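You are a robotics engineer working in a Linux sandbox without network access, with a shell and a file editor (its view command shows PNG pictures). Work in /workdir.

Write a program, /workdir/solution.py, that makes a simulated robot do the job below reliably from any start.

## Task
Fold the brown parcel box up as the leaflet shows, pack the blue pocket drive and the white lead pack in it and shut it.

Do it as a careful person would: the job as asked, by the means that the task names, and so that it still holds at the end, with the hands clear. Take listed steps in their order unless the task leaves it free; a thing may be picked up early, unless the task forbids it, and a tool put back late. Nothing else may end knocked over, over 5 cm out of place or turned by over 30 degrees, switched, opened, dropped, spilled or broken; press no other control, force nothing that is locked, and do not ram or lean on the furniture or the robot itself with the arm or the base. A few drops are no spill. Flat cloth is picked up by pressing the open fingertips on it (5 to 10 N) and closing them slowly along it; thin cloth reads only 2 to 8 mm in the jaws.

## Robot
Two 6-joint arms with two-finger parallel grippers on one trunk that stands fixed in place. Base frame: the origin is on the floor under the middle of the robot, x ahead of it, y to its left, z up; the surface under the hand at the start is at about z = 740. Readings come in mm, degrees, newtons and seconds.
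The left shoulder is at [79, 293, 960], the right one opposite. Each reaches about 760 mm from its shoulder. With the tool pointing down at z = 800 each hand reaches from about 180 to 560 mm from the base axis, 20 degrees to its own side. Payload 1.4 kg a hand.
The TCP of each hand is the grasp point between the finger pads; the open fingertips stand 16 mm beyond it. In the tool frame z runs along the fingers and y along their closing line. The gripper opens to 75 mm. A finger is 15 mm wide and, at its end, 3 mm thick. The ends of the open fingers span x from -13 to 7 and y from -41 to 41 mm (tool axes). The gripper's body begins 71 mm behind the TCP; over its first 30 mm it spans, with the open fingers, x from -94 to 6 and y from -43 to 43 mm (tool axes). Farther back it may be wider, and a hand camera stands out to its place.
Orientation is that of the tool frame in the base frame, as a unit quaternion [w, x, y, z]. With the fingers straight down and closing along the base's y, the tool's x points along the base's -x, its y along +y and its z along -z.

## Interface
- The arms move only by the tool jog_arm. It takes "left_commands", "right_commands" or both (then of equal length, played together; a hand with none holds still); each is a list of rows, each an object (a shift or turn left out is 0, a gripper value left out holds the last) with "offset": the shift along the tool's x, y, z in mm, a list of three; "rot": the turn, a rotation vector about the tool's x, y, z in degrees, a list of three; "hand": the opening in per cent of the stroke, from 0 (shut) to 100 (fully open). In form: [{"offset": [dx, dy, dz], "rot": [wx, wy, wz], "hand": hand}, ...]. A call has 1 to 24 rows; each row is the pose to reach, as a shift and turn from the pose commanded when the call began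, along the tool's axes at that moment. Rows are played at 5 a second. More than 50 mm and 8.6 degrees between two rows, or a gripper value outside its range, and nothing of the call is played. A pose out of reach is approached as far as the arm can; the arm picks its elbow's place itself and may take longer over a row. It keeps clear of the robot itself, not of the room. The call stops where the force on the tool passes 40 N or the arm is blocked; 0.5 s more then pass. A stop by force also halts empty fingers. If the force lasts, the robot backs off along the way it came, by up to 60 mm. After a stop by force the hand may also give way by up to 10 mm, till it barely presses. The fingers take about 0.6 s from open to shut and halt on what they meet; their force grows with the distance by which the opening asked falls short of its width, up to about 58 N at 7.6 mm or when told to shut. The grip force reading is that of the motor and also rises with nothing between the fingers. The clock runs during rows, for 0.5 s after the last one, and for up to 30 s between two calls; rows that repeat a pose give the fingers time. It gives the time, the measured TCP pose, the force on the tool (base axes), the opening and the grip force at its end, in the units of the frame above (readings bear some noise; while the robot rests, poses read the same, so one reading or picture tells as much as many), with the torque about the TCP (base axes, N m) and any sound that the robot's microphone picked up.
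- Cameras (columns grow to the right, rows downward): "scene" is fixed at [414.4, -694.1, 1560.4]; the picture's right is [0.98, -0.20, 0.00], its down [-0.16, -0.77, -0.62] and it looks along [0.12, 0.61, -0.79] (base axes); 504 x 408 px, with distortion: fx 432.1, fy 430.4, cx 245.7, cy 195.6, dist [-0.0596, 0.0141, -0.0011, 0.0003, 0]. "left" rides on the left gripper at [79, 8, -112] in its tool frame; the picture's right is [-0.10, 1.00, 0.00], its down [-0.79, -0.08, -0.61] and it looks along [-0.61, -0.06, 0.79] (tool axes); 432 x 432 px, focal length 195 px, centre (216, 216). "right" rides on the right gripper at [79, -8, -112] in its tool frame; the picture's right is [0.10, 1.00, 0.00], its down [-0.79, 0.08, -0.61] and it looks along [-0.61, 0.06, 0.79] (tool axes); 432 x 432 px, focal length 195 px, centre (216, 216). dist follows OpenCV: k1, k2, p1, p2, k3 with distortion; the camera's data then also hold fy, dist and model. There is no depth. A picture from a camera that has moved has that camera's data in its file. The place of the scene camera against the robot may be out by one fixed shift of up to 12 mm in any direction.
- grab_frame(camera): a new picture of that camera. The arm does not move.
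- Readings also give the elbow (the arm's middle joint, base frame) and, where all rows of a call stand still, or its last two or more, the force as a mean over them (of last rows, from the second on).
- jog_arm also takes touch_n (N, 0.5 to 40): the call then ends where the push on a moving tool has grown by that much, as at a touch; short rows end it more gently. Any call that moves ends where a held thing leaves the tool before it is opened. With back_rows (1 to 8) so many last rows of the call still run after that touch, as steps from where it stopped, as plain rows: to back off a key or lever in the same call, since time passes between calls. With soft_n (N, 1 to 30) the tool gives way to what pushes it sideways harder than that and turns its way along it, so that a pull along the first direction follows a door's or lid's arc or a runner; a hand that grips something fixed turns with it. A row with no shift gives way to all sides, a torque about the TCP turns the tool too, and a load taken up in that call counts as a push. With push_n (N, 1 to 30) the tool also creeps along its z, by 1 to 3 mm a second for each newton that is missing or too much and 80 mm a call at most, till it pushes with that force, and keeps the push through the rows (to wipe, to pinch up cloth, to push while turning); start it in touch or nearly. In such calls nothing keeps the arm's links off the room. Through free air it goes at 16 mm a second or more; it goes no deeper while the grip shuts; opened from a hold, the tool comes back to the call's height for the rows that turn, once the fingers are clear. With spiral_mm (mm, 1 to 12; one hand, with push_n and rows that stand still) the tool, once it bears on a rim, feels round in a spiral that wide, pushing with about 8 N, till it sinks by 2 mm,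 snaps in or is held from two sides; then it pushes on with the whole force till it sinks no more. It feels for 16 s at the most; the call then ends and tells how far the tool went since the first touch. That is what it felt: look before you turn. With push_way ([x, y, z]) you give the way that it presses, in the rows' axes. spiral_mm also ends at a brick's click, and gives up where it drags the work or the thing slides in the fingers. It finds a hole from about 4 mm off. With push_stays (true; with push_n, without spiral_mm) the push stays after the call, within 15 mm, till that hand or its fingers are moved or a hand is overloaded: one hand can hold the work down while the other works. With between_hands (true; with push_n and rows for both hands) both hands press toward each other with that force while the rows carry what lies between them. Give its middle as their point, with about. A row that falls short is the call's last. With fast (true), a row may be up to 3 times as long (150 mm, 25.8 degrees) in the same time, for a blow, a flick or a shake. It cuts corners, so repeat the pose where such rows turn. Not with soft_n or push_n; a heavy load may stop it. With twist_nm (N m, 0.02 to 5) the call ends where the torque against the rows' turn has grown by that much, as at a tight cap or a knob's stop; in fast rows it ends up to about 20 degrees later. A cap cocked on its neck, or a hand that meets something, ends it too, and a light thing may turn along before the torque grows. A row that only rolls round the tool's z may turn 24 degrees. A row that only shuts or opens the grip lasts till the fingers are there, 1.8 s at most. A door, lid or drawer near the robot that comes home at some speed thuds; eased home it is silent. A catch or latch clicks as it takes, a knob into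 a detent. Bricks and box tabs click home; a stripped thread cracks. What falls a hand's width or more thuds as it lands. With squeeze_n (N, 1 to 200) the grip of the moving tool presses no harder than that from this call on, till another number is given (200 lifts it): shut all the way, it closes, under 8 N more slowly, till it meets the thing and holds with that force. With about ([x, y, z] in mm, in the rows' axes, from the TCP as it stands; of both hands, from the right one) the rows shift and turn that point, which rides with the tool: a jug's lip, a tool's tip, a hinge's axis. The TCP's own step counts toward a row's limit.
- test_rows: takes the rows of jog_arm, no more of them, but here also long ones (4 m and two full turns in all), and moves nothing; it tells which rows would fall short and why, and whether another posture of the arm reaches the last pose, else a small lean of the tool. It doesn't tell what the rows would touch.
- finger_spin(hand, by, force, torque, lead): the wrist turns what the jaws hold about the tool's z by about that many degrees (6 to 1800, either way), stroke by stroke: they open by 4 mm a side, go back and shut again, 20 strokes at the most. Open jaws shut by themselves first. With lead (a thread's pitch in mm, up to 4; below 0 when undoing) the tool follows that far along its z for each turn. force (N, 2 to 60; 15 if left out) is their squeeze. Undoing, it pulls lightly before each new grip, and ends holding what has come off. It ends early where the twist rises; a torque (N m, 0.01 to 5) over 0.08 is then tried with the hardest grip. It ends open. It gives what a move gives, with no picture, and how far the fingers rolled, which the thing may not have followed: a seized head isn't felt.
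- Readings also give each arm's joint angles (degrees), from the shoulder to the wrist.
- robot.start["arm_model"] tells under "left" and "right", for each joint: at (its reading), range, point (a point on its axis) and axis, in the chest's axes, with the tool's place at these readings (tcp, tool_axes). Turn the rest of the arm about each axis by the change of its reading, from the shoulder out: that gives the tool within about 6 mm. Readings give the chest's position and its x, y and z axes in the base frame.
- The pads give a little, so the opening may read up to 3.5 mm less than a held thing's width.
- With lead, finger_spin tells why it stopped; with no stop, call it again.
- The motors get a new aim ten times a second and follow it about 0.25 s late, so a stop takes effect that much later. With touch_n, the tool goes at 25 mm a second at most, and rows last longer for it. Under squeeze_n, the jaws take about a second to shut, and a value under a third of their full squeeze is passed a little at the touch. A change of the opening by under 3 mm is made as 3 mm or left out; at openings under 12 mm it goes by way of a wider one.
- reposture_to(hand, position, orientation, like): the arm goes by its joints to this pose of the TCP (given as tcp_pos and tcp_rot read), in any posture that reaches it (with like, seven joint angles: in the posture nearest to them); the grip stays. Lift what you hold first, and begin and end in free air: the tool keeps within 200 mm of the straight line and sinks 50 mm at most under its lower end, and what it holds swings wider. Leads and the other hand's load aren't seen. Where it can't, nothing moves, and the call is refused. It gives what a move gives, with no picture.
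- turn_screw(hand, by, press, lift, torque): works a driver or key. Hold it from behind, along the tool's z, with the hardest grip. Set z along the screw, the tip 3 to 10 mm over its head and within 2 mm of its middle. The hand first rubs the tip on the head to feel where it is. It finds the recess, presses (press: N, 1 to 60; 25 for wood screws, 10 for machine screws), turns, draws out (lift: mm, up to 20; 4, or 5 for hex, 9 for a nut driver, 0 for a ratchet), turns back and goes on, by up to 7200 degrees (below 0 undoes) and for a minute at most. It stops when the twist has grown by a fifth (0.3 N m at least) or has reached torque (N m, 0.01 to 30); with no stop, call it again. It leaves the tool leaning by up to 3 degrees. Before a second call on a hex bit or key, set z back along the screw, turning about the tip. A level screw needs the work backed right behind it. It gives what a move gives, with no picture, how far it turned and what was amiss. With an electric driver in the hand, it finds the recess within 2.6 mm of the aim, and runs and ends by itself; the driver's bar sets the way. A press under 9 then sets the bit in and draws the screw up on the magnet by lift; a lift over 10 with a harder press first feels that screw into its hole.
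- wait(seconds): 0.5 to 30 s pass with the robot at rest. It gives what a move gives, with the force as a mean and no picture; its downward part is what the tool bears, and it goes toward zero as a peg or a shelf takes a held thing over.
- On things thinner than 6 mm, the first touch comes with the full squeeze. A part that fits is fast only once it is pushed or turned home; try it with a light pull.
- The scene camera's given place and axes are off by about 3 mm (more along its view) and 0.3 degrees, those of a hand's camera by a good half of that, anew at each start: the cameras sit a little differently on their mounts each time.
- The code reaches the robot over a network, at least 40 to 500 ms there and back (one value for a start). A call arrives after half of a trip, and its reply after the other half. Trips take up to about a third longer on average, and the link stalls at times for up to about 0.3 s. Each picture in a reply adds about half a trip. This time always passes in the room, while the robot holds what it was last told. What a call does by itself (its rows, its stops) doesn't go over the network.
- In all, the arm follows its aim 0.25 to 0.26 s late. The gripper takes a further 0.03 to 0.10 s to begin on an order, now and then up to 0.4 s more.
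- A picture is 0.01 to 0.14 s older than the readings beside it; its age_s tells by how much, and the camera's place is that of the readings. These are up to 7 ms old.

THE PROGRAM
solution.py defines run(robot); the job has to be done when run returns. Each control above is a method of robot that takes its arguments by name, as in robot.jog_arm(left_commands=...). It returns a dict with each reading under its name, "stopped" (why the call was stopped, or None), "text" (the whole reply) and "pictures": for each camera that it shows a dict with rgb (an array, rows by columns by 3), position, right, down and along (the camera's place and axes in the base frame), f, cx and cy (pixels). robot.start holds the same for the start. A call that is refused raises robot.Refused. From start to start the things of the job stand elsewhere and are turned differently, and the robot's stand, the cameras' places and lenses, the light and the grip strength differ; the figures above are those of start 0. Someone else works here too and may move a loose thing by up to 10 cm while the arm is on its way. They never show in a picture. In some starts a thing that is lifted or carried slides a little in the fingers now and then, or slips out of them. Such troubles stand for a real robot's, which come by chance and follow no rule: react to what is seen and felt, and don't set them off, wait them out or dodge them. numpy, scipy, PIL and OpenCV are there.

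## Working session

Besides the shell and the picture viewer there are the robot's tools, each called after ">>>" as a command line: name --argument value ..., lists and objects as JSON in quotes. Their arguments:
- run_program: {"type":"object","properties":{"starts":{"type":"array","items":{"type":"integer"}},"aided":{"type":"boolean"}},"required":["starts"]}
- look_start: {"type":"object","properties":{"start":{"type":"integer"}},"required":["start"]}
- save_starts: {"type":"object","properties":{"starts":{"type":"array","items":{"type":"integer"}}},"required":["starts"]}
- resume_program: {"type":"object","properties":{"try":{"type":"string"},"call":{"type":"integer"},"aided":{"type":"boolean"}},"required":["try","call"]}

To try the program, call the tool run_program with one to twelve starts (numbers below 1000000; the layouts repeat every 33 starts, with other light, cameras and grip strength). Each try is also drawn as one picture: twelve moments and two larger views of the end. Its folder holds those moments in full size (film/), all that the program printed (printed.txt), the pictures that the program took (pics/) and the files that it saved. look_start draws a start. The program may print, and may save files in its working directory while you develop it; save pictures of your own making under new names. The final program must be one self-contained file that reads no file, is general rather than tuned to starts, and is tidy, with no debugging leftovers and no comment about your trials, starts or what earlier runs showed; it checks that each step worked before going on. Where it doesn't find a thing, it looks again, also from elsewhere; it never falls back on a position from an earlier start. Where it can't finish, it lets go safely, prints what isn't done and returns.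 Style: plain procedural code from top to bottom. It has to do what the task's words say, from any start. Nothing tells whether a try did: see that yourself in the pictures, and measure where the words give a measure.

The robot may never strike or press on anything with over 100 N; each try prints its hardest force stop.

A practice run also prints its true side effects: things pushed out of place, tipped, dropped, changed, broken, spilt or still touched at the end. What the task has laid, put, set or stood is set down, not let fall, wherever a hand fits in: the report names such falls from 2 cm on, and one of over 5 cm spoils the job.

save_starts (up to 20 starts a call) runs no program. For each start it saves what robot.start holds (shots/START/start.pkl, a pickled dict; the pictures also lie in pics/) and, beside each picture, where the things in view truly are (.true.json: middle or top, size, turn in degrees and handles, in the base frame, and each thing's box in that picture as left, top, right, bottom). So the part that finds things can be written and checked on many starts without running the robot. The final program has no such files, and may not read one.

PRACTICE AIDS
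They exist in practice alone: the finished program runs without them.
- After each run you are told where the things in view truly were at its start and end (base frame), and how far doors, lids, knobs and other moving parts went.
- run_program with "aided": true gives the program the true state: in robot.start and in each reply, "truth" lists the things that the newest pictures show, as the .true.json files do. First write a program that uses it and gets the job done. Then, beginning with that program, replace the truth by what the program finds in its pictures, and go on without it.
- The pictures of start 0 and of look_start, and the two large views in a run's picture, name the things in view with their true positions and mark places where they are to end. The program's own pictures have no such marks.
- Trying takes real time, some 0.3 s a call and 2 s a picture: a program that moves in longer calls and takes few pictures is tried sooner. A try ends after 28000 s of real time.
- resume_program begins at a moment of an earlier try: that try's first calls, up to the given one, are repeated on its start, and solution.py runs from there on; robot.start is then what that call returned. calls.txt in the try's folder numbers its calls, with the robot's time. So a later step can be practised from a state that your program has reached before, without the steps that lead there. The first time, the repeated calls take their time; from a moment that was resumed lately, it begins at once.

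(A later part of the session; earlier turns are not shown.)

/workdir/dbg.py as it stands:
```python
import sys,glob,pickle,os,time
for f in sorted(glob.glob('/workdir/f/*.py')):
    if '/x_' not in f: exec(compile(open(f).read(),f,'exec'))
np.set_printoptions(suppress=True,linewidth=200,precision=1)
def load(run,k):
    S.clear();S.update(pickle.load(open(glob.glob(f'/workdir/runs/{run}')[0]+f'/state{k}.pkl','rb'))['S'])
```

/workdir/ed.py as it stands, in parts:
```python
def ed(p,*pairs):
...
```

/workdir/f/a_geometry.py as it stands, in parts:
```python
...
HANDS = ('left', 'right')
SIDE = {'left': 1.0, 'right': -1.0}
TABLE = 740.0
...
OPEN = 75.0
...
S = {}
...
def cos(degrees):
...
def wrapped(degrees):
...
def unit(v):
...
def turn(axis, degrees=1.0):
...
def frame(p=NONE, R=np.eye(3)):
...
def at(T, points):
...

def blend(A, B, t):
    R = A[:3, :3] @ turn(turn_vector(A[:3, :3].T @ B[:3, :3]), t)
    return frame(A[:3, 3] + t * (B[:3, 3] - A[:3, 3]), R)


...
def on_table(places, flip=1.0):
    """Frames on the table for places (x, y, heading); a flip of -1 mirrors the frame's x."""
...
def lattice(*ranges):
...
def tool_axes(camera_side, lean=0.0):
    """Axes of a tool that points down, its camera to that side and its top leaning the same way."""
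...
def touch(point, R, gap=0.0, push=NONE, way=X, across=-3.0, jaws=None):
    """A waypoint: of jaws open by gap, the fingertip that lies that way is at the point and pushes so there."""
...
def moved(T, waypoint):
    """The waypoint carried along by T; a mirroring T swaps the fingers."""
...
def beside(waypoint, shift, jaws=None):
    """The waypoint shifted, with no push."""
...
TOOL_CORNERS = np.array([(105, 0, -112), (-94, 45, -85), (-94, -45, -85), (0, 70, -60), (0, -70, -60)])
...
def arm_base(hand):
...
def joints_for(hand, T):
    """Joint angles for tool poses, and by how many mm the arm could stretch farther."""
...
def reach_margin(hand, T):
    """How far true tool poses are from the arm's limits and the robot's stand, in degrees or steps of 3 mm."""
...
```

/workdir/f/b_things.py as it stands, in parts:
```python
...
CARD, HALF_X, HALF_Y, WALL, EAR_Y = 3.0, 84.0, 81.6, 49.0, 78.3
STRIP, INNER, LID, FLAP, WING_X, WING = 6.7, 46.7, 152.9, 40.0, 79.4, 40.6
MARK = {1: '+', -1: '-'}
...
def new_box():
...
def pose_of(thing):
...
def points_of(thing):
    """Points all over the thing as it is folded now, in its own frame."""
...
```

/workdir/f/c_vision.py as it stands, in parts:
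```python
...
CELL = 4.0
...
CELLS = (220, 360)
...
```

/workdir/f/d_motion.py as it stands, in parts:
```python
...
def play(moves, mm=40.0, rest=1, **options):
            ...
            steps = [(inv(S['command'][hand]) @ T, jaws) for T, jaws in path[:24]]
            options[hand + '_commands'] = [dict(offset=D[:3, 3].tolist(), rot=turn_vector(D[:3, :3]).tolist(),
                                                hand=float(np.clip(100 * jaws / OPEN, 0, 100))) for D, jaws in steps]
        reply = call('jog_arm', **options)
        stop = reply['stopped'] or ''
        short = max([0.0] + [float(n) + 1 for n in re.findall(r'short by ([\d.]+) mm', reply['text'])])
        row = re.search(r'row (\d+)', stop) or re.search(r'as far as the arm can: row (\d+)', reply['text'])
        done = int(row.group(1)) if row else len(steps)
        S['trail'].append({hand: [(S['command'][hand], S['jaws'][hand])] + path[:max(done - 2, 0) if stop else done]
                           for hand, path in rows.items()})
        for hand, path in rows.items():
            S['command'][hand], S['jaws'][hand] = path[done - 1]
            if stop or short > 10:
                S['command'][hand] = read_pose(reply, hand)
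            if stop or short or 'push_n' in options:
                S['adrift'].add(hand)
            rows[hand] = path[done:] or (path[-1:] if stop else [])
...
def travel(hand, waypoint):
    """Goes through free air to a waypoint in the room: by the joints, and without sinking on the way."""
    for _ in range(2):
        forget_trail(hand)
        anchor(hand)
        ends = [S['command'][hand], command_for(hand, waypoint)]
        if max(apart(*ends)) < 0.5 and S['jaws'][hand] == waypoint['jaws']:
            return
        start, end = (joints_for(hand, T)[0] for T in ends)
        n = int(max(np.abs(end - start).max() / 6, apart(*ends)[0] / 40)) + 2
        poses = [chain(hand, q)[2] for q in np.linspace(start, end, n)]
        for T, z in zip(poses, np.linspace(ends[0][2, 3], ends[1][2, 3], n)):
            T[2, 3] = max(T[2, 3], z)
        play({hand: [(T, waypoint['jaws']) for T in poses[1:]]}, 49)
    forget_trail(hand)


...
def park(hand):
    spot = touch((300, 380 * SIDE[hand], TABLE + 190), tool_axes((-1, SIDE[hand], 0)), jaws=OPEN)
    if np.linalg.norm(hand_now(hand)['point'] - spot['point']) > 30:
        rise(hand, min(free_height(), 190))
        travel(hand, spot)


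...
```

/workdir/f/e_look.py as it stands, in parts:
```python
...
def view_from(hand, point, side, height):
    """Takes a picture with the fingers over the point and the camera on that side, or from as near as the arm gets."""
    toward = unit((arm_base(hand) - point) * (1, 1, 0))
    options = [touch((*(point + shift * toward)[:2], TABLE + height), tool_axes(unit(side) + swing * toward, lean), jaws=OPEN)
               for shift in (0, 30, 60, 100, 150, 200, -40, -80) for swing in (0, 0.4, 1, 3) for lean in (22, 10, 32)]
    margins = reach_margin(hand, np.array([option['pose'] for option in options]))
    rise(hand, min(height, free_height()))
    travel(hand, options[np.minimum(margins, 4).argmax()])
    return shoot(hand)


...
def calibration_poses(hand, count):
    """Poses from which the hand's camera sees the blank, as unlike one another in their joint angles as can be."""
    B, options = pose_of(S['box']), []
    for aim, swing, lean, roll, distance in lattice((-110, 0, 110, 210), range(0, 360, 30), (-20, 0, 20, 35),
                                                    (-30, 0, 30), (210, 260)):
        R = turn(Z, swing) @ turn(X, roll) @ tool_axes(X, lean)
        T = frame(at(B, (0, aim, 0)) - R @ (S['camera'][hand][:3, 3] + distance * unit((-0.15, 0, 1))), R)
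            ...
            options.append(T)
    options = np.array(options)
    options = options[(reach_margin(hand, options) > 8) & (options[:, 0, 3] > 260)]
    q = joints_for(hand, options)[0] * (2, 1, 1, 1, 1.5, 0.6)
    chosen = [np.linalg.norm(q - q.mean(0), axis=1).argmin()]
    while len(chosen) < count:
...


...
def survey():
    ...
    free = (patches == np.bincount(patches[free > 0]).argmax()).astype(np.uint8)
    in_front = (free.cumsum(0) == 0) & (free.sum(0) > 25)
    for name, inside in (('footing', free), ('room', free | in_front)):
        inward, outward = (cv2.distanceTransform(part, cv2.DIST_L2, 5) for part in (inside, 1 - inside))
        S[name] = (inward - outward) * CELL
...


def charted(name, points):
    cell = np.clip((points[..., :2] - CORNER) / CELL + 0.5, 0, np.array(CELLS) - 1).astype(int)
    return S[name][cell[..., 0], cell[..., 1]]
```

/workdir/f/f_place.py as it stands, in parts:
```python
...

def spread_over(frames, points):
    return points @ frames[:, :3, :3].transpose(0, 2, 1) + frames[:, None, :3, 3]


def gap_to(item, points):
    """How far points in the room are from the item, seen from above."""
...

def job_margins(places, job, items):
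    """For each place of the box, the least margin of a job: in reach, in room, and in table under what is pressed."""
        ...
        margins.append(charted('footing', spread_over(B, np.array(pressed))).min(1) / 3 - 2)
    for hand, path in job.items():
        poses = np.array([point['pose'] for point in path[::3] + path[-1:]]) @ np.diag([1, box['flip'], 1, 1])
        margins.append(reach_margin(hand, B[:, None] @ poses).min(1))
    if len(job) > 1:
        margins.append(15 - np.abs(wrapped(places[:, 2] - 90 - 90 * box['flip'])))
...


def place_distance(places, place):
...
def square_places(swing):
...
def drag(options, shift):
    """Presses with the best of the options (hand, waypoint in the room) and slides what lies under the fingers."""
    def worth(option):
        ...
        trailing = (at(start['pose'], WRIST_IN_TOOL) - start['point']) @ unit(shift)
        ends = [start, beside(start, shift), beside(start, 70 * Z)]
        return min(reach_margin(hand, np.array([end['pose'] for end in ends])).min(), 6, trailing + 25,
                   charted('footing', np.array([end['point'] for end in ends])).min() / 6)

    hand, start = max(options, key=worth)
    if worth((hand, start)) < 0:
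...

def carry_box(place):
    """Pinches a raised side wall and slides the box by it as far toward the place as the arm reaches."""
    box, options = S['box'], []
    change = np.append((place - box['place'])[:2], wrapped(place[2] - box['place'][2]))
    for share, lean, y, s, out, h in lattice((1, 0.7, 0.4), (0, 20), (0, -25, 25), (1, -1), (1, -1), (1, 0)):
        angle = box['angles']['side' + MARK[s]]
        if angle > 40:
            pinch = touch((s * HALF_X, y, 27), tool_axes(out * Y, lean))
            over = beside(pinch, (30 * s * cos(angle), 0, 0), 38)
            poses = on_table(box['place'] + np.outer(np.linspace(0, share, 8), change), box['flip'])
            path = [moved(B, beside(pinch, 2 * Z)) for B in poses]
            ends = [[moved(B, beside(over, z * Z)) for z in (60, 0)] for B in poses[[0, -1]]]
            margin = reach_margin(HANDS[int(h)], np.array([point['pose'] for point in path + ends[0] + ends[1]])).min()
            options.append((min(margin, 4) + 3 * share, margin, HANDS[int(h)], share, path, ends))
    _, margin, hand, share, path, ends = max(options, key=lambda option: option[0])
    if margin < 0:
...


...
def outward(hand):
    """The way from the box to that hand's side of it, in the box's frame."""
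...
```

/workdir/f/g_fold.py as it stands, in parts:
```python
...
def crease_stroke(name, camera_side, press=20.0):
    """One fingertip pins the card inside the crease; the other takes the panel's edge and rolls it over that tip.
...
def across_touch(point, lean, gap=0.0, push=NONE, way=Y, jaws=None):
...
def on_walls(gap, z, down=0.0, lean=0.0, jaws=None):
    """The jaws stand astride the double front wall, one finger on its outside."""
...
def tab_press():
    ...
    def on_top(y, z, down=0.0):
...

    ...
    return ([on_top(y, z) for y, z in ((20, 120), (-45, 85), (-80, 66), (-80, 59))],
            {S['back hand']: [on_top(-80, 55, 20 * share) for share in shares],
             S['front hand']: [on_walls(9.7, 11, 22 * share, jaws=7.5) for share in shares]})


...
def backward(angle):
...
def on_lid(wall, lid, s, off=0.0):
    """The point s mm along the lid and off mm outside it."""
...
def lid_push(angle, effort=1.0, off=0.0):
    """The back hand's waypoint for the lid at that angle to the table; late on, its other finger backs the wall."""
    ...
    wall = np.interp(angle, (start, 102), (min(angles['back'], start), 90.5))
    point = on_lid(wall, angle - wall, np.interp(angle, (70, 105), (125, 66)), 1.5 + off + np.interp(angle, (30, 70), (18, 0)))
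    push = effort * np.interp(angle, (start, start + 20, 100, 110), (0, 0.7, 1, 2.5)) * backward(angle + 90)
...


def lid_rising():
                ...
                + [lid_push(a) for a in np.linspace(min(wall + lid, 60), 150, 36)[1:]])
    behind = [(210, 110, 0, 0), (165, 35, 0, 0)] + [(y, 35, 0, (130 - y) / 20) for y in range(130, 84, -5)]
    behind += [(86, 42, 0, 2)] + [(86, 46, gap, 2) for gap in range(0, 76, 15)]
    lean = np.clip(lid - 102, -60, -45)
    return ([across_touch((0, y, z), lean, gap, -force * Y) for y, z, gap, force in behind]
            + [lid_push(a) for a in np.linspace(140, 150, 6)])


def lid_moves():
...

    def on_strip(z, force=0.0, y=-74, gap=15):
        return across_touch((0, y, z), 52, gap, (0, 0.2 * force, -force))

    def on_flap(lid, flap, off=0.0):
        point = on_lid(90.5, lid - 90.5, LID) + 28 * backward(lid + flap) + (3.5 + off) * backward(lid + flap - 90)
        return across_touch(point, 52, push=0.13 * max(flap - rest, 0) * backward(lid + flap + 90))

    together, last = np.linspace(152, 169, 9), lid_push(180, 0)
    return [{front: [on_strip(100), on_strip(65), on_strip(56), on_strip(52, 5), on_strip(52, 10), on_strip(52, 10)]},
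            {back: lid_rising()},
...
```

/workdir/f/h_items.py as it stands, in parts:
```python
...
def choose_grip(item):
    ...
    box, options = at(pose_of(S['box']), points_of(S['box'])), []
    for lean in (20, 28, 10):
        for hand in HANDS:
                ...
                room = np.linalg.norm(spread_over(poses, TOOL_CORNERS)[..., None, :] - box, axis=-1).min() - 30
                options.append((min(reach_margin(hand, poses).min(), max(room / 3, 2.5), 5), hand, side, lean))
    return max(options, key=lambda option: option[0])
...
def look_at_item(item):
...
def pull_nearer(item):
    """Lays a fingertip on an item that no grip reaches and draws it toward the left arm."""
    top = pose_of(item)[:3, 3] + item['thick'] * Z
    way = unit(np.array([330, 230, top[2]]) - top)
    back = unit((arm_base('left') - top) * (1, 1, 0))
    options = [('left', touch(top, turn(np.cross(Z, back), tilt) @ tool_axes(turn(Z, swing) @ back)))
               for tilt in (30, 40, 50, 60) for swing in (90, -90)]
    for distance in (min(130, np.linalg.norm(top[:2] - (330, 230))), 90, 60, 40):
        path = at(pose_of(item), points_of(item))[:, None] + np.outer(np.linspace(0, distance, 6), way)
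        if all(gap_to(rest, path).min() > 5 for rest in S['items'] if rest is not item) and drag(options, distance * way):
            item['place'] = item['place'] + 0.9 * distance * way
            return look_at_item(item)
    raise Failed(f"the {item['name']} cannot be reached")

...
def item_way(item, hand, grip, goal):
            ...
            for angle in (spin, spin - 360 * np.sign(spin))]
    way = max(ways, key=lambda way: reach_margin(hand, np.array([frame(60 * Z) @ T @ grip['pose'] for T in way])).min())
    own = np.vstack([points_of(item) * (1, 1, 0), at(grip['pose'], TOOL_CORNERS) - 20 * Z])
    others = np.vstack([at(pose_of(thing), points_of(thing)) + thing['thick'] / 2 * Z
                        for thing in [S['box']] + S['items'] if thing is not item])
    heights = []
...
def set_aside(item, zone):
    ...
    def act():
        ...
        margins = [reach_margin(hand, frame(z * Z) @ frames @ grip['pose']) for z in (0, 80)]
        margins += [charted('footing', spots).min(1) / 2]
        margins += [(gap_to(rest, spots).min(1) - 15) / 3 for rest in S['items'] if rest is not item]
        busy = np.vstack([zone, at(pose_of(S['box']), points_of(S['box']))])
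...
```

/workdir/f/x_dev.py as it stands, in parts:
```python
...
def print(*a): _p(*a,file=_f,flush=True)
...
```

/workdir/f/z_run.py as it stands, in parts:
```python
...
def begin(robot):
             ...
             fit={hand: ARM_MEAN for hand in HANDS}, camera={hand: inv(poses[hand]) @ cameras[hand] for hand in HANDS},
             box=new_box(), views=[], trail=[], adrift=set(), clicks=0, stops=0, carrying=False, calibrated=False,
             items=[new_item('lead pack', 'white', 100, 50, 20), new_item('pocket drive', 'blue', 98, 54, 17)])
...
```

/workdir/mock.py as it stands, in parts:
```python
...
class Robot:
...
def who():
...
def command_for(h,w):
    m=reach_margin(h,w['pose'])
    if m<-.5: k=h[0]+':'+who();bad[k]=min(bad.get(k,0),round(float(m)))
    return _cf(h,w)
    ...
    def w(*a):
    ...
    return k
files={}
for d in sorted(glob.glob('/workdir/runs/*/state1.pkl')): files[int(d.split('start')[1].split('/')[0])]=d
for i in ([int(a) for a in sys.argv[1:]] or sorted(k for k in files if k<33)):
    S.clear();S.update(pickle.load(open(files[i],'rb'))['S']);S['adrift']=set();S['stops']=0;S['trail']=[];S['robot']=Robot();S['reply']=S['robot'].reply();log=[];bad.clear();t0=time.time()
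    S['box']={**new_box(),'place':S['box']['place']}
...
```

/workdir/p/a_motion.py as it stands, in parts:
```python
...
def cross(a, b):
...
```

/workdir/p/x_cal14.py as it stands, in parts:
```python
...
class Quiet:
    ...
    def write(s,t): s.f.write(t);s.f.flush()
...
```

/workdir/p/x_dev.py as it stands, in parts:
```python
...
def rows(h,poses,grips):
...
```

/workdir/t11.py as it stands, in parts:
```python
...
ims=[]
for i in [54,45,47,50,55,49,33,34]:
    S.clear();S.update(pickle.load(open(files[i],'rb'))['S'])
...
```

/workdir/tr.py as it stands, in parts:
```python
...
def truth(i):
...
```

```bash
cd /workdir; cat ed.py; cp -r f /tmp/f_075; python3 - <<'E'
from ed import ed
ed('d_motion.py',
"path[:max(done - 2, 0) if stop else done]","path[:max(done - 2, 0) if stop or short else done]",
'''        for T, z in zip(poses, np.linspace(ends[0][2, 3], ends[1][2, 3], n)):
            T[2, 3] = max(T[2, 3], z)
''','''        wanted = min(clearance(np.array(ends)).min(), 5)
        for T, z in zip(poses, np.linspace(ends[0][2, 3], ends[1][2, 3], n)):
            T[2, 3] = max(T[2, 3], z)
            T[0, 3] -= 3 * max(wanted - clearance(T[None])[0], 0)
''',
'''"""Goes through free air to a waypoint in the room: by the joints, and without sinking on the way."""''',
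'''"""Goes through free air to a waypoint in the room: by the joints, not sinking and not swinging out on the way."""''',
"spot = touch((300, 380 * SIDE[hand], TABLE + 190)","spot = touch((300, 410 * SIDE[hand] - 30, TABLE + 190)")
ed('e_look.py',
'''    margins = reach_margin(hand, np.array([option['pose'] for option in options]))
''','''    poses = np.array([option['pose'] for option in options])
    margins = np.minimum(reach_margin(hand, poses), clearance(poses) + 4)
''',
'''    options = options[(reach_margin(hand, options) > 8) & (options[:, 0, 3] > 260)]
''','''    across = (-SIDE[hand] * (spread_over(options, TOOL_CORNERS)[..., 1] + 30)).max(1)
    options = options[(reach_margin(hand, options) > 8) & (options[:, 0, 3] > 260) & (across < 230)]
''',
'''    in_front = (free.cumsum(0) == 0) & (free.sum(0) > 25)
    for name, inside in (('footing', free), ('room', free | in_front)):
''','''    in_front, aside = free.cumsum(0) == 0, free.sum(0) <= 25
    for name, inside in (('footing', free), ('room', free | in_front & ~aside), ('air', free | in_front | aside)):
''',
'''    return S[name][cell[..., 0], cell[..., 1]]
''','''    return S[name][cell[..., 0], cell[..., 1]]


def clearance(poses):
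    """How far a hand at these poses keeps from what stands at the back of the table, in steps of 3 mm."""
    return (charted('air', spread_over(poses, TOOL_CORNERS)).min(1) - 25) / 3
''')
ed('z_run.py',"box=new_box(), views=[],","box=new_box(), air=np.full(CELLS, 999.0), views=[],\n            ")
ed('f_place.py',
'''def spread_over(frames, points):
    return points @ frames[:, :3, :3].transpose(0, 2, 1) + frames[:, None, :3, 3]


''','',
'''        ends = [start, beside(start, shift), beside(start, 70 * Z)]
        return min(reach_margin(hand, np.array([end['pose'] for end in ends])).min(), 6, trailing + 25,
                   charted('footing', np.array([end['point'] for end in ends])).min() / 6)
''','''        ends = [start, beside(start, shift), beside(start, 70 * Z)]
        poses = np.array([end['pose'] for end in ends])
        return min(reach_margin(hand, poses).min(), 6, trailing + 25, 3 + clearance(poses).min() / 6,
                   charted('footing', np.array([end['point'] for end in ends])).min() / 6)
''')
ed('a_geometry.py','''def blend(A, B, t):''','''def spread_over(frames, points):
    return points @ frames[:, :3, :3].transpose(0, 2, 1) + frames[:, None, :3, 3]


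def blend(A, B, t):''')
ed('h_items.py',
"for lean in (20, 28, 10):","for lean in (20, 28, 10, 3):",
"options.append((min(reach_margin(hand, poses).min(), max(room / 3, 2.5), 5), hand, side, lean))",
"margin = min(reach_margin(hand, poses).min(), clearance(poses).min() + 2, max(room / 3, 2.5), 5)\n                options.append((margin, hand, side, lean))",
'''    """Lays a fingertip on an item that no grip reaches and draws it toward the left arm."""
    top = pose_of(item)[:3, 3] + item['thick'] * Z
    way = unit(np.array([330, 230, top[2]]) - top)
    back = unit((arm_base('left') - top) * (1, 1, 0))
    options = [('left', touch(top, turn(np.cross(Z, back), tilt) @ tool_axes(turn(Z, swing) @ back)))
               for tilt in (30, 40, 50, 60) for swing in (90, -90)]
    for distance in (min(130, np.linalg.norm(top[:2] - (330, 230))), 90, 60, 40):
        path = at(pose_of(item), points_of(item))[:, None] + np.outer(np.linspace(0, distance, 6), way)
        if all(gap_to(rest, path).min() > 5 for rest in S['items'] if rest is not item) and drag(options, distance * way):
            item['place'] = item['place'] + 0.9 * distance * way
            return look_at_item(item)
''','''    """Lays a fingertip on an item that no grip reaches and draws it toward the middle of the left arm's range."""
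    top = pose_of(item)[:3, 3] + item['thick'] * Z
    back = unit((arm_base('left') - top) * (1, 1, 0))
    options = [('left', touch(top, turn(np.cross(Z, back), tilt) @ tool_axes(turn(Z, swing) @ back)))
               for tilt in (30, 40, 50, 60, 15, 0, -15) for swing in (90, -90)]
    others = np.vstack([at(pose_of(thing), points_of(thing)) for thing in [S['box']] + S['items'] if thing is not item])
    spare = np.minimum(gap_to(item, others) - 1, 8)
    for most, y in lattice((130, 90, 60, 40), (230, 300, 160, 90)):
        shift = np.array([380, y, top[2]]) - top
        shift *= min(most / np.linalg.norm(shift), 1)
        free = all((gap_to(item, others - t * shift) > spare).all() for t in np.linspace(0, 1, 8))
        if free and np.linalg.norm(shift) > 30 and drag(options, shift):
            item['place'] = item['place'] + 0.9 * shift
            return look_at_item(item)
''',
'''        margins += [charted('footing', spots).min(1) / 2]
''','''        margins += [charted('footing', spots).min(1) / 2, clearance(frames @ grip['pose'])]
''',
'''    way = max(ways, key=lambda way: reach_margin(hand, np.array([frame(60 * Z) @ T @ grip['pose'] for T in way])).min())
''','''    way = max(ways, key=lambda way: reach_margin(hand, np.array([frame(60 * Z) @ T @ grip['pose'] for T in way])).min())
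    for T, room in zip(way, clearance(np.array(way) @ grip['pose'])):
        T[0, 3] += 3 * min(room - min(clearance(np.array([start, goal]) @ grip['pose']).min(), 3), 0)
''')
ed('g_fold.py',
"on_top(-80, 55, 20 * share)","on_top(-80, 55, 27 * share)",
"on_walls(9.7, 11, 22 * share, jaws=7.5)","on_walls(9.7, 11, 26 * share, jaws=7.5)",
"np.interp(angle, (70, 105), (125, 66)), 1.5 + off + np.interp(angle, (30, 70), (18, 0)))",
"np.interp(angle, (70, 105, 135), (125, 78, 66)),\n                   1.5 + off + np.interp(angle, (30, 70), (18, 0)))",
'''    behind = [(210, 110, 0, 0), (165, 35, 0, 0)] + [(y, 35, 0, (130 - y) / 20) for y in range(130, 84, -5)]
    behind += [(86, 42, 0, 2)] + [(86, 46, gap, 2) for gap in range(0, 76, 15)]
    lean = np.clip(lid - 102, -60, -45)
    return ([across_touch((0, y, z), lean, gap, -force * Y) for y, z, gap, force in behind]
            + [lid_push(a) for a in np.linspace(140, 150, 6)])
''','''    rows = [(wall, lid, 9, off, -50, 0, 0) for off in (60, 25, 8)]
    rows += list(np.linspace((wall, lid, 9, 1.5, -50, 0, 0), (90.5, 52, 9, 1.5, -50, 0, 2.5), 12))
    rows += list(np.linspace(rows[-1], (90.5, 52, 66, 1.5, -40, OPEN, 2.5), 7))
    path = [across_touch(on_lid(a, b, s, off), lean, gap, force * backward(a + b + 80), -Y) for a, b, s, off, lean, gap, force in rows]
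    return [beside(path[0], (0, 40, 70))] + path + [lid_push(a) for a in np.linspace(143, 150, 5)]
''',
"(0, 0.2 * force, -force))","(0, 0.25 * force, -force))",
'''        point = on_lid(90.5, lid - 90.5, LID) + 28 * backward(lid + flap) + (3.5 + off) * backward(lid + flap - 90)
        return across_touch(point, 52, push=0.13 * max(flap - rest, 0) * backward(lid + flap + 90))
''','''        point = on_lid(90.5, lid - 90.5, LID) + np.interp(lid, (160, 169), (28, 24)) * backward(lid + flap)
        push = np.clip(0.08 * (flap - rest), 0, 5) * backward(lid + flap + 90)
        return across_touch(point + (3.5 + off) * backward(lid + flap - 90), 52, push=push)
''',
"on_strip(52, 5), on_strip(52, 10), on_strip(52, 10)]","on_strip(52, 6), on_strip(52, 12), on_strip(52, 18)]")
E
cat f/x_e6.py; sed -n 1,14p f/z_run.py
```

```text
def ed(p,*pairs):
    p='/workdir/f/'+p;s=open(p).read()
    for a,b in zip(pairs[::2],pairs[1::2]):
        assert s.count(a)==1,(s.count(a),a)
        s=s.replace(a,b)
    open(p,'w').write(s)
_lm=lid_moves;_sl=shut_lid
def lid_moves():
    global TUCK
    TUCK=80. if D.get('spoil') and S['box']['angles']['lid']<18 else 118.
    return _lm()
def shut_lid():
    D['spoil']=int(abs(S['robot'].start['left_tcp_pos'][0])*10+.5)%3==0;print('spoil',D['spoil']);_sl()
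STEPS[8]=shut_lid
# ---------------------------------------------------------------- the job

def begin(robot):
    cameras = {name: new_view(picture)['pose'] for name, picture in robot.start['pictures'].items()}
    poses = {hand: read_pose(robot.start, hand) for hand in HANDS}
    S.clear()
    S.update(robot=robot, reply=robot.start, command=poses, jaws={hand: OPEN for hand in HANDS},
             fit={hand: ARM_MEAN for hand in HANDS}, camera={hand: inv(poses[hand]) @ cameras[hand] for hand in HANDS},
             box=new_box(), air=np.full(CELLS, 999.0), views=[],
             trail=[], adrift=set(), clicks=0, stops=0, carrying=False, calibrated=False,
             items=[new_item('lead pack', 'white', 100, 50, 20), new_item('pocket drive', 'blue', 98, 54, 17)])
    S['camera']['scene'] = cameras['scene']
```

```bash
cd /workdir; cat > t14.py <<'E'
exec(open('dbg.py').read())
for d in sorted(glob.glob('runs/075*')):
    C=pickle.load(open(d+'/calls.pkl','rb'))
    if not os.path.exists(d+'/state8.pkl'): continue
    st=pickle.load(open(d+'/state8.pkl','rb'));n0=st['n'];fh,bh=st['S']['front hand'],st['S']['back hand']
    c=[c for c in C if c['n']>n0 and c['who'][0].startswith('act')][0]
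    print(d[5:],c['tips'][fh][:2])
E
python3 t14.py
python3 - <<'E'
s=open('/workdir/mock.py').read()
s=s.replace("S['adrift']=set();","S['adrift']=set();add_air();")
s=s.replace("files={}","""def add_air():
    free=(S['footing']>0).astype(np.uint8);inside=free|(free.cumsum(0)==0)|(free.sum(0)<=25)
    a,b=(cv2.distanceTransform(p.astype(np.uint8),cv2.DIST_L2,5) for p in (inside,1-inside));S.setdefault('air',(a-b)*CELL)
files={}""")
s=s.replace("    if m<-.5: k=","    c=clearance(w['pose'][None])[0]\n    if c<-3 and 'act' not in who()[:4] and 'hold' not in who()[:4]: k='AIR'+who();bad[k]=min(bad.get(k,0),round(float(c)))\n    if m<-.5: k=")
s=s.replace("sorted(k for k in files if k<33)","sorted({k%33:k for k in sorted(files)}.values(),key=lambda k:k%33)")
open('/workdir/mock.py','w').write(s)
E
time python3 mock.py
```

```text
075_start37 (array([ -0.6, -79.2,  43.5]), array([ 2.3, -1.7, 11.1]))
075_start48 (array([ -0.4, -80.3,  41.9]), array([ 2. , -0.9,  9. ]))
075_start50 (array([ -0.1, -80.7,  43.1]), array([ 0. , -1.2, 10.1]))
075_start51 (array([ -1.9, -80.7,  40.8]), array([-2.1, -1.5,  9.3]))
075_start52 (array([ -0.6, -81.2,  42.2]), array([ 2.2, -1.1, 10.9]))
075_start54 (array([ -0.8, -78.9,  41.8]), array([ 2.4, -0.4,  9.7]))
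075_start55 (array([  0.9, -80.7,  40.7]), array([-0.2, -1. ,  8.8]))
075_start56 (array([ -1.1, -81.3,  41.2]), array([-0.1, -0.5, 10.9]))
075_start57 (array([  1.3, -79.4,  42. ]), array([-1.1, -0.8,  8.8]))
075_start59 (array([ -1.5, -81.4,  40.9]), array([0.3, 0. , 9.7]))
33 |1 home[396 -84 180] |2 drag_[386 -112 167] |3 carry[396 -84 180] |4 |5 |6 |7 move_[433 -88 0] pull_[562 145 115] move_[361 -88 0] |8 carry[396 -84 174]  t 986 pics 73 cpu 8
Folding the side+: the box cannot be reached.
Folding the side+: the box cannot be reached.
Folding the side+: the box cannot be reached.
Folding the side+: the box cannot be reached.
Folding the side+: the box cannot be reached.
Folding the side+: the box cannot be reached.
Folding the side+: the box cannot be reached.
Folding the side+: the box cannot be reached.
Folding the side+: the box cannot be reached.
Folding the side+: the box cannot be reached.
Folding the side+: the box cannot be reached.
Folding the side+: the box cannot be reached.
Folding the side+: the box cannot be reached.
Folding the side+: the box cannot be reached.
34 |1 move_[590 240 135] home[444 -12 180] |2 drag_[434 -184 170] carry[435 -82 186] FAILED Folding the side+ did not work  t 231 pics 24 cpu 87
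35 |1 home[388 -84 180] |2 carry[356 -84 180] carry[372 -108 168] carry[356 -96 162] |3 carry[388 -84 180] |4 |5 carry[380 -84 174] |6 |7 move_[416 -92 -6] move_[345 -84 -6] |8 {'AIRtravel:94<act:182<fold_ear:190': -6} t 1032 pics 73 cpu 27
3 |1 move_[335 345 15] move_[500 300 75] home[396 -84 0] |2 drag_[394 -100 19] carry[380 -120 12] |3 carry[396 -84 0] |4 |5 carry[396 -84 6] |6 carry[388 -48 -12] |7 move_[425 -52 -12] move_[355 -37 -12] |8  t 1122 pics 75 cpu 23
37 |1 home[388 -84 180] |2 |3 carry[388 -84 180] |4 |5 |6 |7 move_[425 -88 0] move_[353 -88 0] |8  t 961 pics 69 cpu 7
38 |1 move_[485 195 150] home[388 -84 180] |2 drag_[394 -124 154] |3 carry[388 -84 180] |4 |5 |6 |7 move_[425 -88 0] move_[353 -88 0] |8 carry[388 -84 174]  t 994 pics 72 cpu 12
39 |1 move_[380 210 120] home[396 -84 180] |2 drag_[378 -112 171] carry[372 -132 162] |3 carry[396 -84 180] |4 |5 |6 |7 move_[433 -88 0] move_[361 -88 0] |8 carry[396 -84 174]  t 1013 pics 73 cpu 17
40 |1 home[396 -84 180] |2 drag_[394 -88 188] carry[388 -108 174] carry[372 -120 174] |3 carry[396 -84 180] |4 |5 |6 |7 move_[433 -88 0] move_[361 -88 0] |8 carry[396 -84 174]  t 1038 pics 73 cpu 20
41 |1 home[388 -96 0] |2 drag_[378 -112 356] carry[356 -108 354] |3 carry[388 -96 360] |4 |5 carry[380 -108 366] |6 carry[364 -48 348] |7 move_[401 -52 -12] move_[331 -37 -12] |8  t 1044 pics 73 cpu 17
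42 |1 home[388 -84 180] |2 |3 carry[388 -84 180] |4 |5 |6 |7 move_[425 -88 0] move_[353 -88 0] |8 carry[388 -84 174] {'AIRtravel:94<act:179<fold_ear:190': -6, 'AIRrise:128<view_from:22<view_of_box:138': -6} t 959 pics 70 cpu 8
43 |1 home[380 -96 180] |2 |3 carry[380 -96 180] |4 |5 |6 |7 move_[417 -100 0] move_[345 -100 0] |8 carry[380 -96 174]  t 939 pics 70 cpu 8
44 |1 home[388 -120 180] |2 drag_[402 -136 169] |3 carry[388 -120 180] |4 |5 |6 |7 move_[425 -124 0] pull_[535 187 140] move_[353 -124 0] |8 carry[388 -96 174]  t 995 pics 73 cpu 9
45 |1 move_[440 195 60] home[396 -84 180] |2 drag_[370 -100 180] carry[388 -108 180] carry[364 -96 174] carry[380 -120 162] |3 carry[396 -84 180] |4 |5 |6 |7 move_[433 -88 0] move_[361 -88 0] |8 carry[396 -84 174]  t 1034 pics 75 cpu 28
47 |1 home[388 -84 180] |2 drag_[394 -88 190] carry[364 -96 180] |3 |4 |5 |6 |7 carry[356 -60 180] move_[393 -64 0] move_[321 -64 0] |8  t 1012 pics 71 cpu 13
48 |1 home[388 -84 180] |2 drag_[410 -100 128] |3 carry[388 -84 180] |4 |5 carry[380 -84 174] |6 |7 move_[416 -92 -6] move_[345 -84 -6] |8  t 970 pics 71 cpu 10
49 |1 move_[545 285 180] home[468 0 180] |2 drag_[458 -220 171] carry[468 -276 222] carry[452 -276 222] carry[452 108 222] !m4 |3 carry[484 12 186] carry[460 0 174] carry[484 0 174] carry[460 0 186] |4 carry[468 0 180] |5 carry[516 -24 168] carry[500 -24 168] !m4 carry[508 -72 162] carry[516 -48 162] !m2 !m2 |6 carry[468 -24 186] |7 move_[505 -24 6] pull_[569 191 170] pull_[455 215 170] move_[434 -32 -174] |8 carry[468 0 180]  t 1473 pics 88 cpu 60
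50 |1 home[396 -84 180] |2 drag_[386 -112 204] carry[380 -132 186] |3 |4 carry[396 -84 180] |5 |6 |7 move_[433 -88 0] move_[361 -88 0] |8  t 972 pics 71 cpu 12
51 |1 move_[320 210 60] home[388 -84 180] |2 drag_[370 -112 179] carry[348 -96 174] |3 carry[388 -84 180] |4 |5 |6 |7 move_[425 -88 0] move_[353 -88 0] |8  t 982 pics 72 cpu 15
52 |1 home[388 -84 180] |2 drag_[370 -64 153] |3 carry[388 -84 180] |4 |5 |6 |7 move_[425 -88 0] move_[353 -88 0] |8 carry[388 -84 174] {'AIRtravel:94<act:182<fold_ear:190': -6} t 981 pics 71 cpu 8
53 |1 move_[260 375 15] move_[455 375 105] home[372 96 180] |2 drag_[322 68 190] carry[372 96 174] carry[348 96 180] |3 carry[380 96 180] |4 |5 carry[372 96 174] |6 carry[372 0 186] |7 move_[409 0 6] move_[338 -8 6] |8 {'AIRtravel:94<act:179<fold_ear:190': -12, 'AIRrise:128<view_from:22<view_of_box:138': -12, 'AIRtravel:94<act:182<fold_ear:190': -19, 'AIRtravel:94<act:97<fold_alone:105': -7, 'AIRbear_down:69<act:99<fold_alone:105': -7} t 1104 pics 76 cpu 27
54 |1 move_[485 180 45] move_[350 255 60] home[388 -84 180] |2 |3 carry[388 -84 180] |4 |5 |6 |7 move_[425 -88 0] move_[353 -88 0] |8 {'AIRtravel:94<act:97<fold_alone:105': -4, 'AIRbear_down:69<act:99<fold_alone:105': -4, 'AIRrise:128<view_from:22<view_of_box:138': -4} t 964 pics 71 cpu 11
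55 |1 home[436 -24 180] |2 drag_[402 -172 210] carry[406 -98 213] carry[412 12 216] carry[404 36 216] |3 carry[436 -24 180] |4 |5 carry[492 -84 162] carry[476 -72 162] |6 carry[428 -48 180] |7 pull_[534 142 160] move_[465 -52 0] move_[393 -52 0] |8  t 1152 pics 78 cpu 32
56 |1 home[404 -96 180] |2 drag_[370 -112 172] carry[388 -108 168] carry[372 -120 162] |3 carry[404 -96 180] |4 |5 carry[396 -96 174] |6 |7 move_[432 -104 -6] pull_[475 175 170] move_[361 -96 -6] |8  t 1021 pics 75 cpu 21
57 |1 move_[320 195 180] home[388 -84 180] |2 drag_[402 -88 146] |3 carry[388 -84 180] |4 |5 |6 |7 move_[425 -88 180] move_[353 -88 0] |8  t 971 pics 71 cpu 10
58 |1 move_[470 285 165] move_[575 225 15] home[444 -24 180] |2 drag_[410 -112 180] carry[452 -132 144] carry[452 -156 138] carry[420 48 222] |3 carry[444 -24 180] |4 |5 carry[468 -24 168] carry[484 -60 162] |6 carry[452 -48 180] |7 move_[489 -52 0] move_[417 -52 0] |8  t 1215 pics 78 cpu 36
59 |1 move_[515 150 60] home[388 -84 180] |2 carry[348 -120 174] |3 carry[388 -84 180] |4 |5 |6 |7 move_[425 -88 0] pull_[506 88 5] move_[353 -88 0] |8 carry[388 -84 174]  t 1018 pics 74 cpu 16
real	9m4.344s
user	7m59.500s
sys	1m1.580s
```

```bash
cd /workdir; sed -i 's/\[54,45,47,50,55,49,33,34\]/[53,35,42,52,34,49,58,54]/' t11.py; python3 t11.py >/dev/null; python3 - <<'E'
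import cv2,glob,numpy as np
ims=[cv2.imread(sorted(glob.glob(f'/workdir/runs/*start{i}/pics/000_scene.png'))[-1]) for i in (53,35,42,34)]
cv2.imwrite('/workdir/v/sc.png',np.vstack([np.hstack(ims[:2]),np.hstack(ims[2:])]))
E
```

```text
(no output)
```

View /workdir/v/room.png

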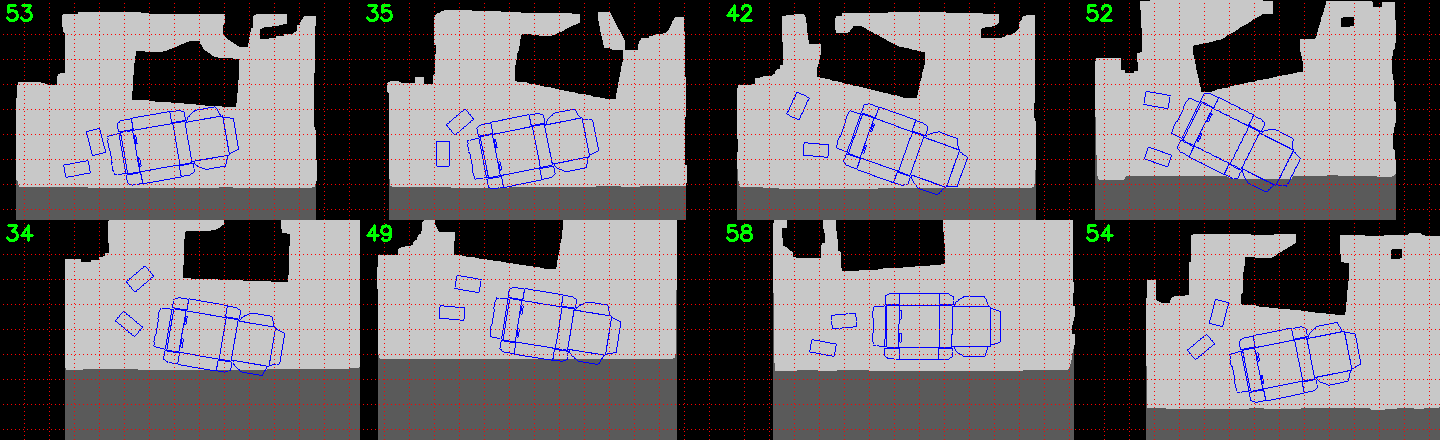

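View /workdir/v/sc.png

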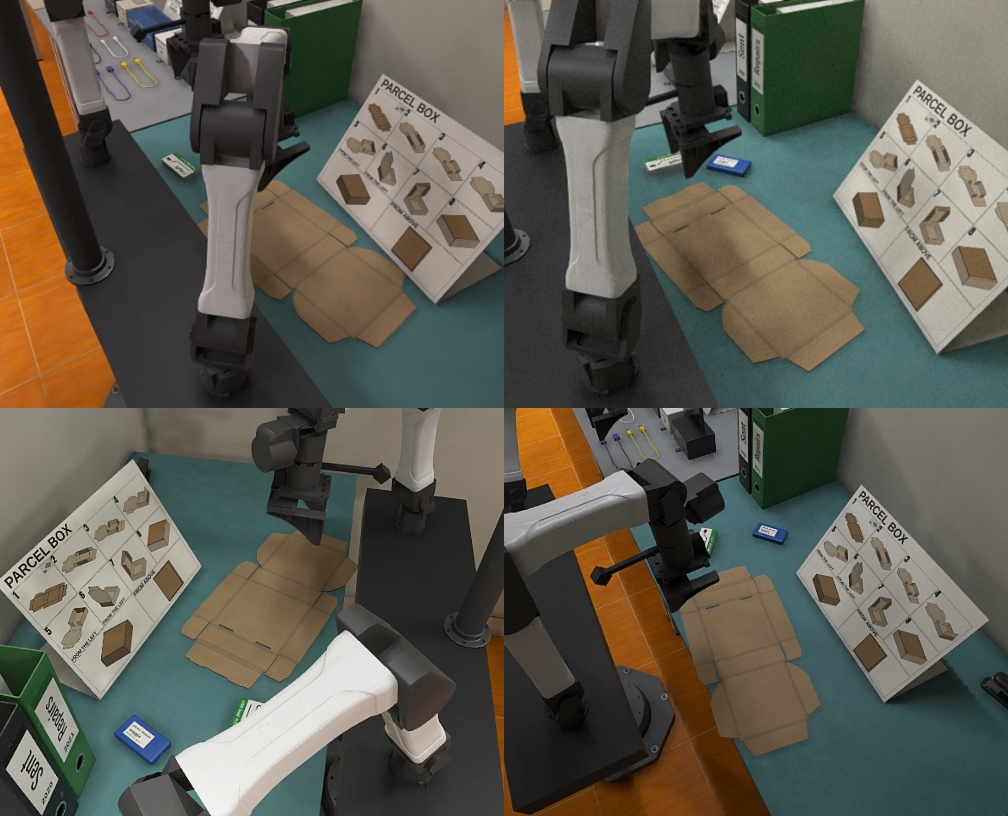

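```bash
cd /workdir; cat > t15.py <<'E'
exec(open('dbg.py').read())
load('073_start34',2)
S['home']=np.array([444,-12,180.]);box=S['box'];box['place']=np.array([435,-82,186.]);box['angles']['side-']=84
for a in (0,12,48,72):
    box['angles']['side+']=a
    name='side+';behind=1
    ways = [(hand, side * behind * outward(hand)[1]) for hand in (S['back hand'], S['front hand']) for side in MARK]
    jobs=[{hand: sum(crease_stroke(name, side), [])} for hand, side in ways]
    print(a,'here',[job_margins(box['place'][None], job, S['items'])[0].round(1) for job in jobs])
    places=square_places(42);M=np.array([job_margins(places, job, S['items']) for job in jobs]);margins=M.max(0);spare=5
    cost = 0.012 * place_distance(places, S['home']) + 0.006 * place_distance(places, box['place'])
    best = (np.minimum(margins, spare + 4.5) + 2 * np.minimum(margins, spare + 1) - cost).argmax()
    print(places[best],M[:,best],margins.max())
    for k in range(4): print('   ',ways[k],places[M[k].argmax()],M[k].max().round(1))
E
time python3 t15.py
```

```text
0 here [np.float64(-9.1), np.float64(-1.7), np.float64(-23.9), np.float64(-32.0)]
[436.  72. 210.] [-28.2 -29.1   9.5 -46.4] 10.15
    ('right', np.float64(1.0)) [ 460. -180.  138.] 9.0
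    ('right', np.float64(-1.0)) [ 444. -288.  162.] 7.6
    ('left', np.float64(-1.0)) [444. 108. 210.] 10.2
    ('left', np.float64(1.0)) [428.  84. 174.] 1.5
12 here [np.float64(-12.2), np.float64(-3.8), np.float64(-25.6), np.float64(-31.4)]
[428.  60. 216.] [-28.9 -29.4  10.2 -54.7] 10.78760051727295
    ('right', np.float64(1.0)) [ 428. -264.  204.] 8.6
    ('right', np.float64(-1.0)) [ 428. -300.  210.] 7.7
    ('left', np.float64(-1.0)) [428.  72. 216.] 10.8
    ('left', np.float64(1.0)) [420. 108. 174.] 2.3
48 here [np.float64(-25.9), np.float64(-11.4), np.float64(-31.5), np.float64(-29.7)]
[420.  72. 216.] [-29.9 -28.4  10.4 -52. ] 11.333333015441895
    ('right', np.float64(1.0)) [ 412. -300.  198.] 7.3
    ('right', np.float64(-1.0)) [ 412. -300.  216.] 8.5
    ('left', np.float64(-1.0)) [420.  84. 216.] 11.3
    ('left', np.float64(1.0)) [412. 108. 174.] 3.4
72 here [np.float64(-27.0), np.float64(-17.6), np.float64(-34.2), np.float64(-27.8)]
[428.  96. 216.] [-41.4 -37.1   8.6 -45.4] 8.626089552906612
    ('right', np.float64(1.0)) [ 412. -288.  204.] 4.7
    ('right', np.float64(-1.0)) [ 412. -300.  216.] 5.4
    ('left', np.float64(-1.0)) [420.  84. 222.] 8.6
    ('left', np.float64(1.0)) [420. 108. 180.] 0.1
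real	0m24.950s
user	0m21.707s
sys	0m3.151s
```

```bash
cd /workdir; python3 - <<'E'
from ed import ed
ed('f_place.py',
'''def carry_box(place):
    """Pinches a raised side wall and slides the box by it as far toward the place as the arm reaches."""
    box, options = S['box'], []
    change = np.append((place - box['place'])[:2], wrapped(place[2] - box['place'][2]))
    for share, lean, y, s, out, h in lattice((1, 0.7, 0.4), (0, 20), (0, -25, 25), (1, -1), (1, -1), (1, 0)):
        angle = box['angles']['side' + MARK[s]]
        if angle > 40:
            pinch = touch((s * HALF_X, y, 27), tool_axes(out * Y, lean))
            over = beside(pinch, (30 * s * cos(angle), 0, 0), 38)
            poses = on_table(box['place'] + np.outer(np.linspace(0, share, 8), change), box['flip'])
            path = [moved(B, beside(pinch, 2 * Z)) for B in poses]
            ends = [[moved(B, beside(over, z * Z)) for z in (60, 0)] for B in poses[[0, -1]]]
            margin = reach_margin(HANDS[int(h)], np.array([point['pose'] for point in path + ends[0] + ends[1]])).min()
            options.append((min(margin, 4) + 3 * share, margin, HANDS[int(h)], share, path, ends))
''','''def wall_pinches():
    """The ways to take a raised side wall: the hand, its pinch, and its open jaws round the wall."""
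    options = []
    for lean, y, s, out in lattice((0, 20), (0, -25, 25), (1, -1), (1, -1)):
        angle, pinch = S['box']['angles']['side' + MARK[s]], touch((s * HALF_X, y, 27), tool_axes(out * Y, lean))
        options += [(hand, pinch, beside(pinch, (30 * s * cos(angle), 0, 0), 38)) for hand in HANDS[::-1] if angle > 40]
    return options


def in_one_go(places):
    """Whether a hand can carry the box to each place without changing its grip."""
    possible = np.zeros(len(places), bool)
    for hand, _, over in wall_pinches():
        path = [over, beside(over, 60 * Z)]
        if path_margins(S['box']['place'][None], hand, path)[0] > 1:
            possible[~possible] = path_margins(places[~possible], hand, path) > 1
    return possible


def carry_box(place):
    """Pinches a raised side wall and slides the box by it as far toward the place as the arm reaches."""
    box, options = S['box'], []
    change = np.append((place - box['place'])[:2], wrapped(place[2] - box['place'][2]))
    for share in (1, 0.7, 0.4):
        poses = on_table(box['place'] + np.outer(np.linspace(0, share, 8), change), box['flip'])
        for hand, pinch, over in wall_pinches():
            path = [moved(B, beside(pinch, 2 * Z)) for B in poses]
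            ends = [[moved(B, beside(over, z * Z)) for z in (60, 0)] for B in poses[[0, -1]]]
            margin = reach_margin(hand, np.array([point['pose'] for point in path + ends[0] + ends[1]])).min()
            options.append((min(margin, 4) + 3 * share, margin, hand, share, path, ends))
''',
'''def job_margins(places, job, items):''','''def path_margins(places, hand, path):
    """For each place of the box, the hand's least margin of reach along the waypoints."""
    flip = S['box']['flip']
    poses = np.array([point['pose'] for point in path[::3] + path[-1:]]) @ np.diag([1, flip, 1, 1])
    return reach_margin(hand, on_table(places, flip)[:, None] @ poses).min(1)


def job_margins(places, job, items):''',
'''    for hand, path in job.items():
        poses = np.array([point['pose'] for point in path[::3] + path[-1:]]) @ np.diag([1, box['flip'], 1, 1])
        margins.append(reach_margin(hand, B[:, None] @ poses).min(1))
''','''    margins += [path_margins(places, hand, path) for hand, path in job.items()]
''',
'''        cost = 0.012 * place_distance(places, S['home']) + 0.006 * place_distance(places, box['place'])
''','''        cost = 0.012 * place_distance(places, S['home']) + 0.006 * place_distance(places, box['place']) - 8 * in_one_go(places)
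''')
E
(python3 mock.py 34 55 > /tmp/m1.txt &  python3 mock.py 49 58 > /tmp/m2.txt; wait); cat /tmp/m1.txt /tmp/m2.txt
```

```text
34 |1 move_[590 240 135] home[444 -12 180] |2 drag_[434 -184 170] carry[460 -168 138] carry[452 -168 138] carry[420 72 216] |3 carry[452 -12 180] |4 |5 carry[500 -72 162] carry[484 -72 162] !m4 !m4 |6 carry[452 -24 186] |7 move_[489 -24 6] pull_[603 99 40] move_[418 -32 6] |8 carry[444 -12 180]  t 1236 pics 80 cpu 45
55 |1 home[436 -24 180] |2 drag_[402 -172 210] carry[452 -144 138] carry[444 -156 138] carry[396 48 204] carry[404 36 216] |3 carry[436 -24 180] |4 |5 carry[492 -84 162] carry[476 -72 162] |6 carry[428 -48 180] |7 pull_[534 142 160] move_[465 -52 0] move_[393 -52 0] |8  t 1166 pics 79 cpu 41
49 |1 move_[545 285 180] home[468 0 180] |2 drag_[458 -220 171] carry[468 -276 222] carry[452 -276 222] carry[452 108 222] !m4 |3 carry[484 12 186] carry[460 0 174] carry[484 0 174] carry[460 0 186] |4 carry[468 0 180] |5 carry[516 -24 168] carry[500 -24 168] !m4 carry[508 -72 162] carry[516 -48 162] !m2 !m2 |6 carry[468 -24 186] |7 move_[505 -24 6] pull_[569 191 170] pull_[455 215 170] move_[434 -32 -174] |8 carry[468 0 180]  t 1473 pics 88 cpu 70
58 |1 move_[470 285 165] move_[575 225 15] home[444 -24 180] |2 drag_[410 -112 180] carry[452 -132 144] carry[452 -156 138] carry[420 48 222] |3 carry[444 -24 180] |4 |5 carry[468 -24 168] carry[484 -60 162] |6 carry[452 -48 180] |7 move_[489 -52 0] move_[417 -52 0] |8  t 1215 pics 78 cpu 40
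```

```bash
cd /workdir
python3 mk.py extra=e6 && python3 - <<'E'
import sys,pickle
sys.path.insert(0,'/workdir')
exec(open('/workdir/dbg.py').read())
import glob
from tr import truth
load('075_start54',1)
for i in (13,26,19,3,8,22,1,27):
    b=truth(i)['brown parcel box'];S['box']['place']=np.array([*b['centre'][:2],b['yaw']%360]);S['box']['flip']=1.
    out=[]
    for h in HANDS:
        W=calibration_poses(h,8);P=np.array([w['pose'] for w in W]);q=joints_for(h,P)[0]
        out.append(f"{h} y {P[:,1,3].min():.0f}..{P[:,1,3].max():.0f} sd {q.std(0).round()}")
    print(i,*out)
E
```

```text
13 left y -201..104 sd [16. 11. 22. 21. 26. 87.] right y -348..-1 sd [28. 29. 42. 30. 33. 73.]
26 left y -217..-74 sd [11.  6. 12. 12. 20. 75.] right y -577..-88 sd [40. 22. 32. 30. 28. 78.]
19 left y -50..219 sd [21. 23. 39. 34. 31. 89.] right y -264..69 sd [27. 21. 35. 31. 26. 84.]
3 left y -133..70 sd [13. 14. 28. 25. 25. 89.] right y -407..18 sd [27. 13. 24. 25. 30. 89.]
8 left y -42..182 sd [16. 16. 30. 28. 25. 92.] right y -327..36 sd [28. 21. 34. 27. 30. 80.]
22 left y -79..80 sd [16. 14. 29. 29. 29. 72.] right y -293..18 sd [24. 15. 26. 27. 30. 89.]
1 left y -239..-2 sd [13. 10. 20. 13. 22. 70.] right y -468..-57 sd [36. 19. 36. 36. 30. 84.]
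27 left y -197..-15 sd [12. 10. 20. 16. 23. 75.] right y -502..-77 sd [35. 20. 36. 29. 31. 73.]
```

```bash
cd /workdir; sed -i 's/(across < 230)/(across < 255)/' f/e_look.py; python3 mk.py extra=e6; grep -n "across < " solution.py
```

```text
757:    options = options[(reach_margin(hand, options) > 8) & (options[:, 0, 3] > 260) & (across < 255)]
```

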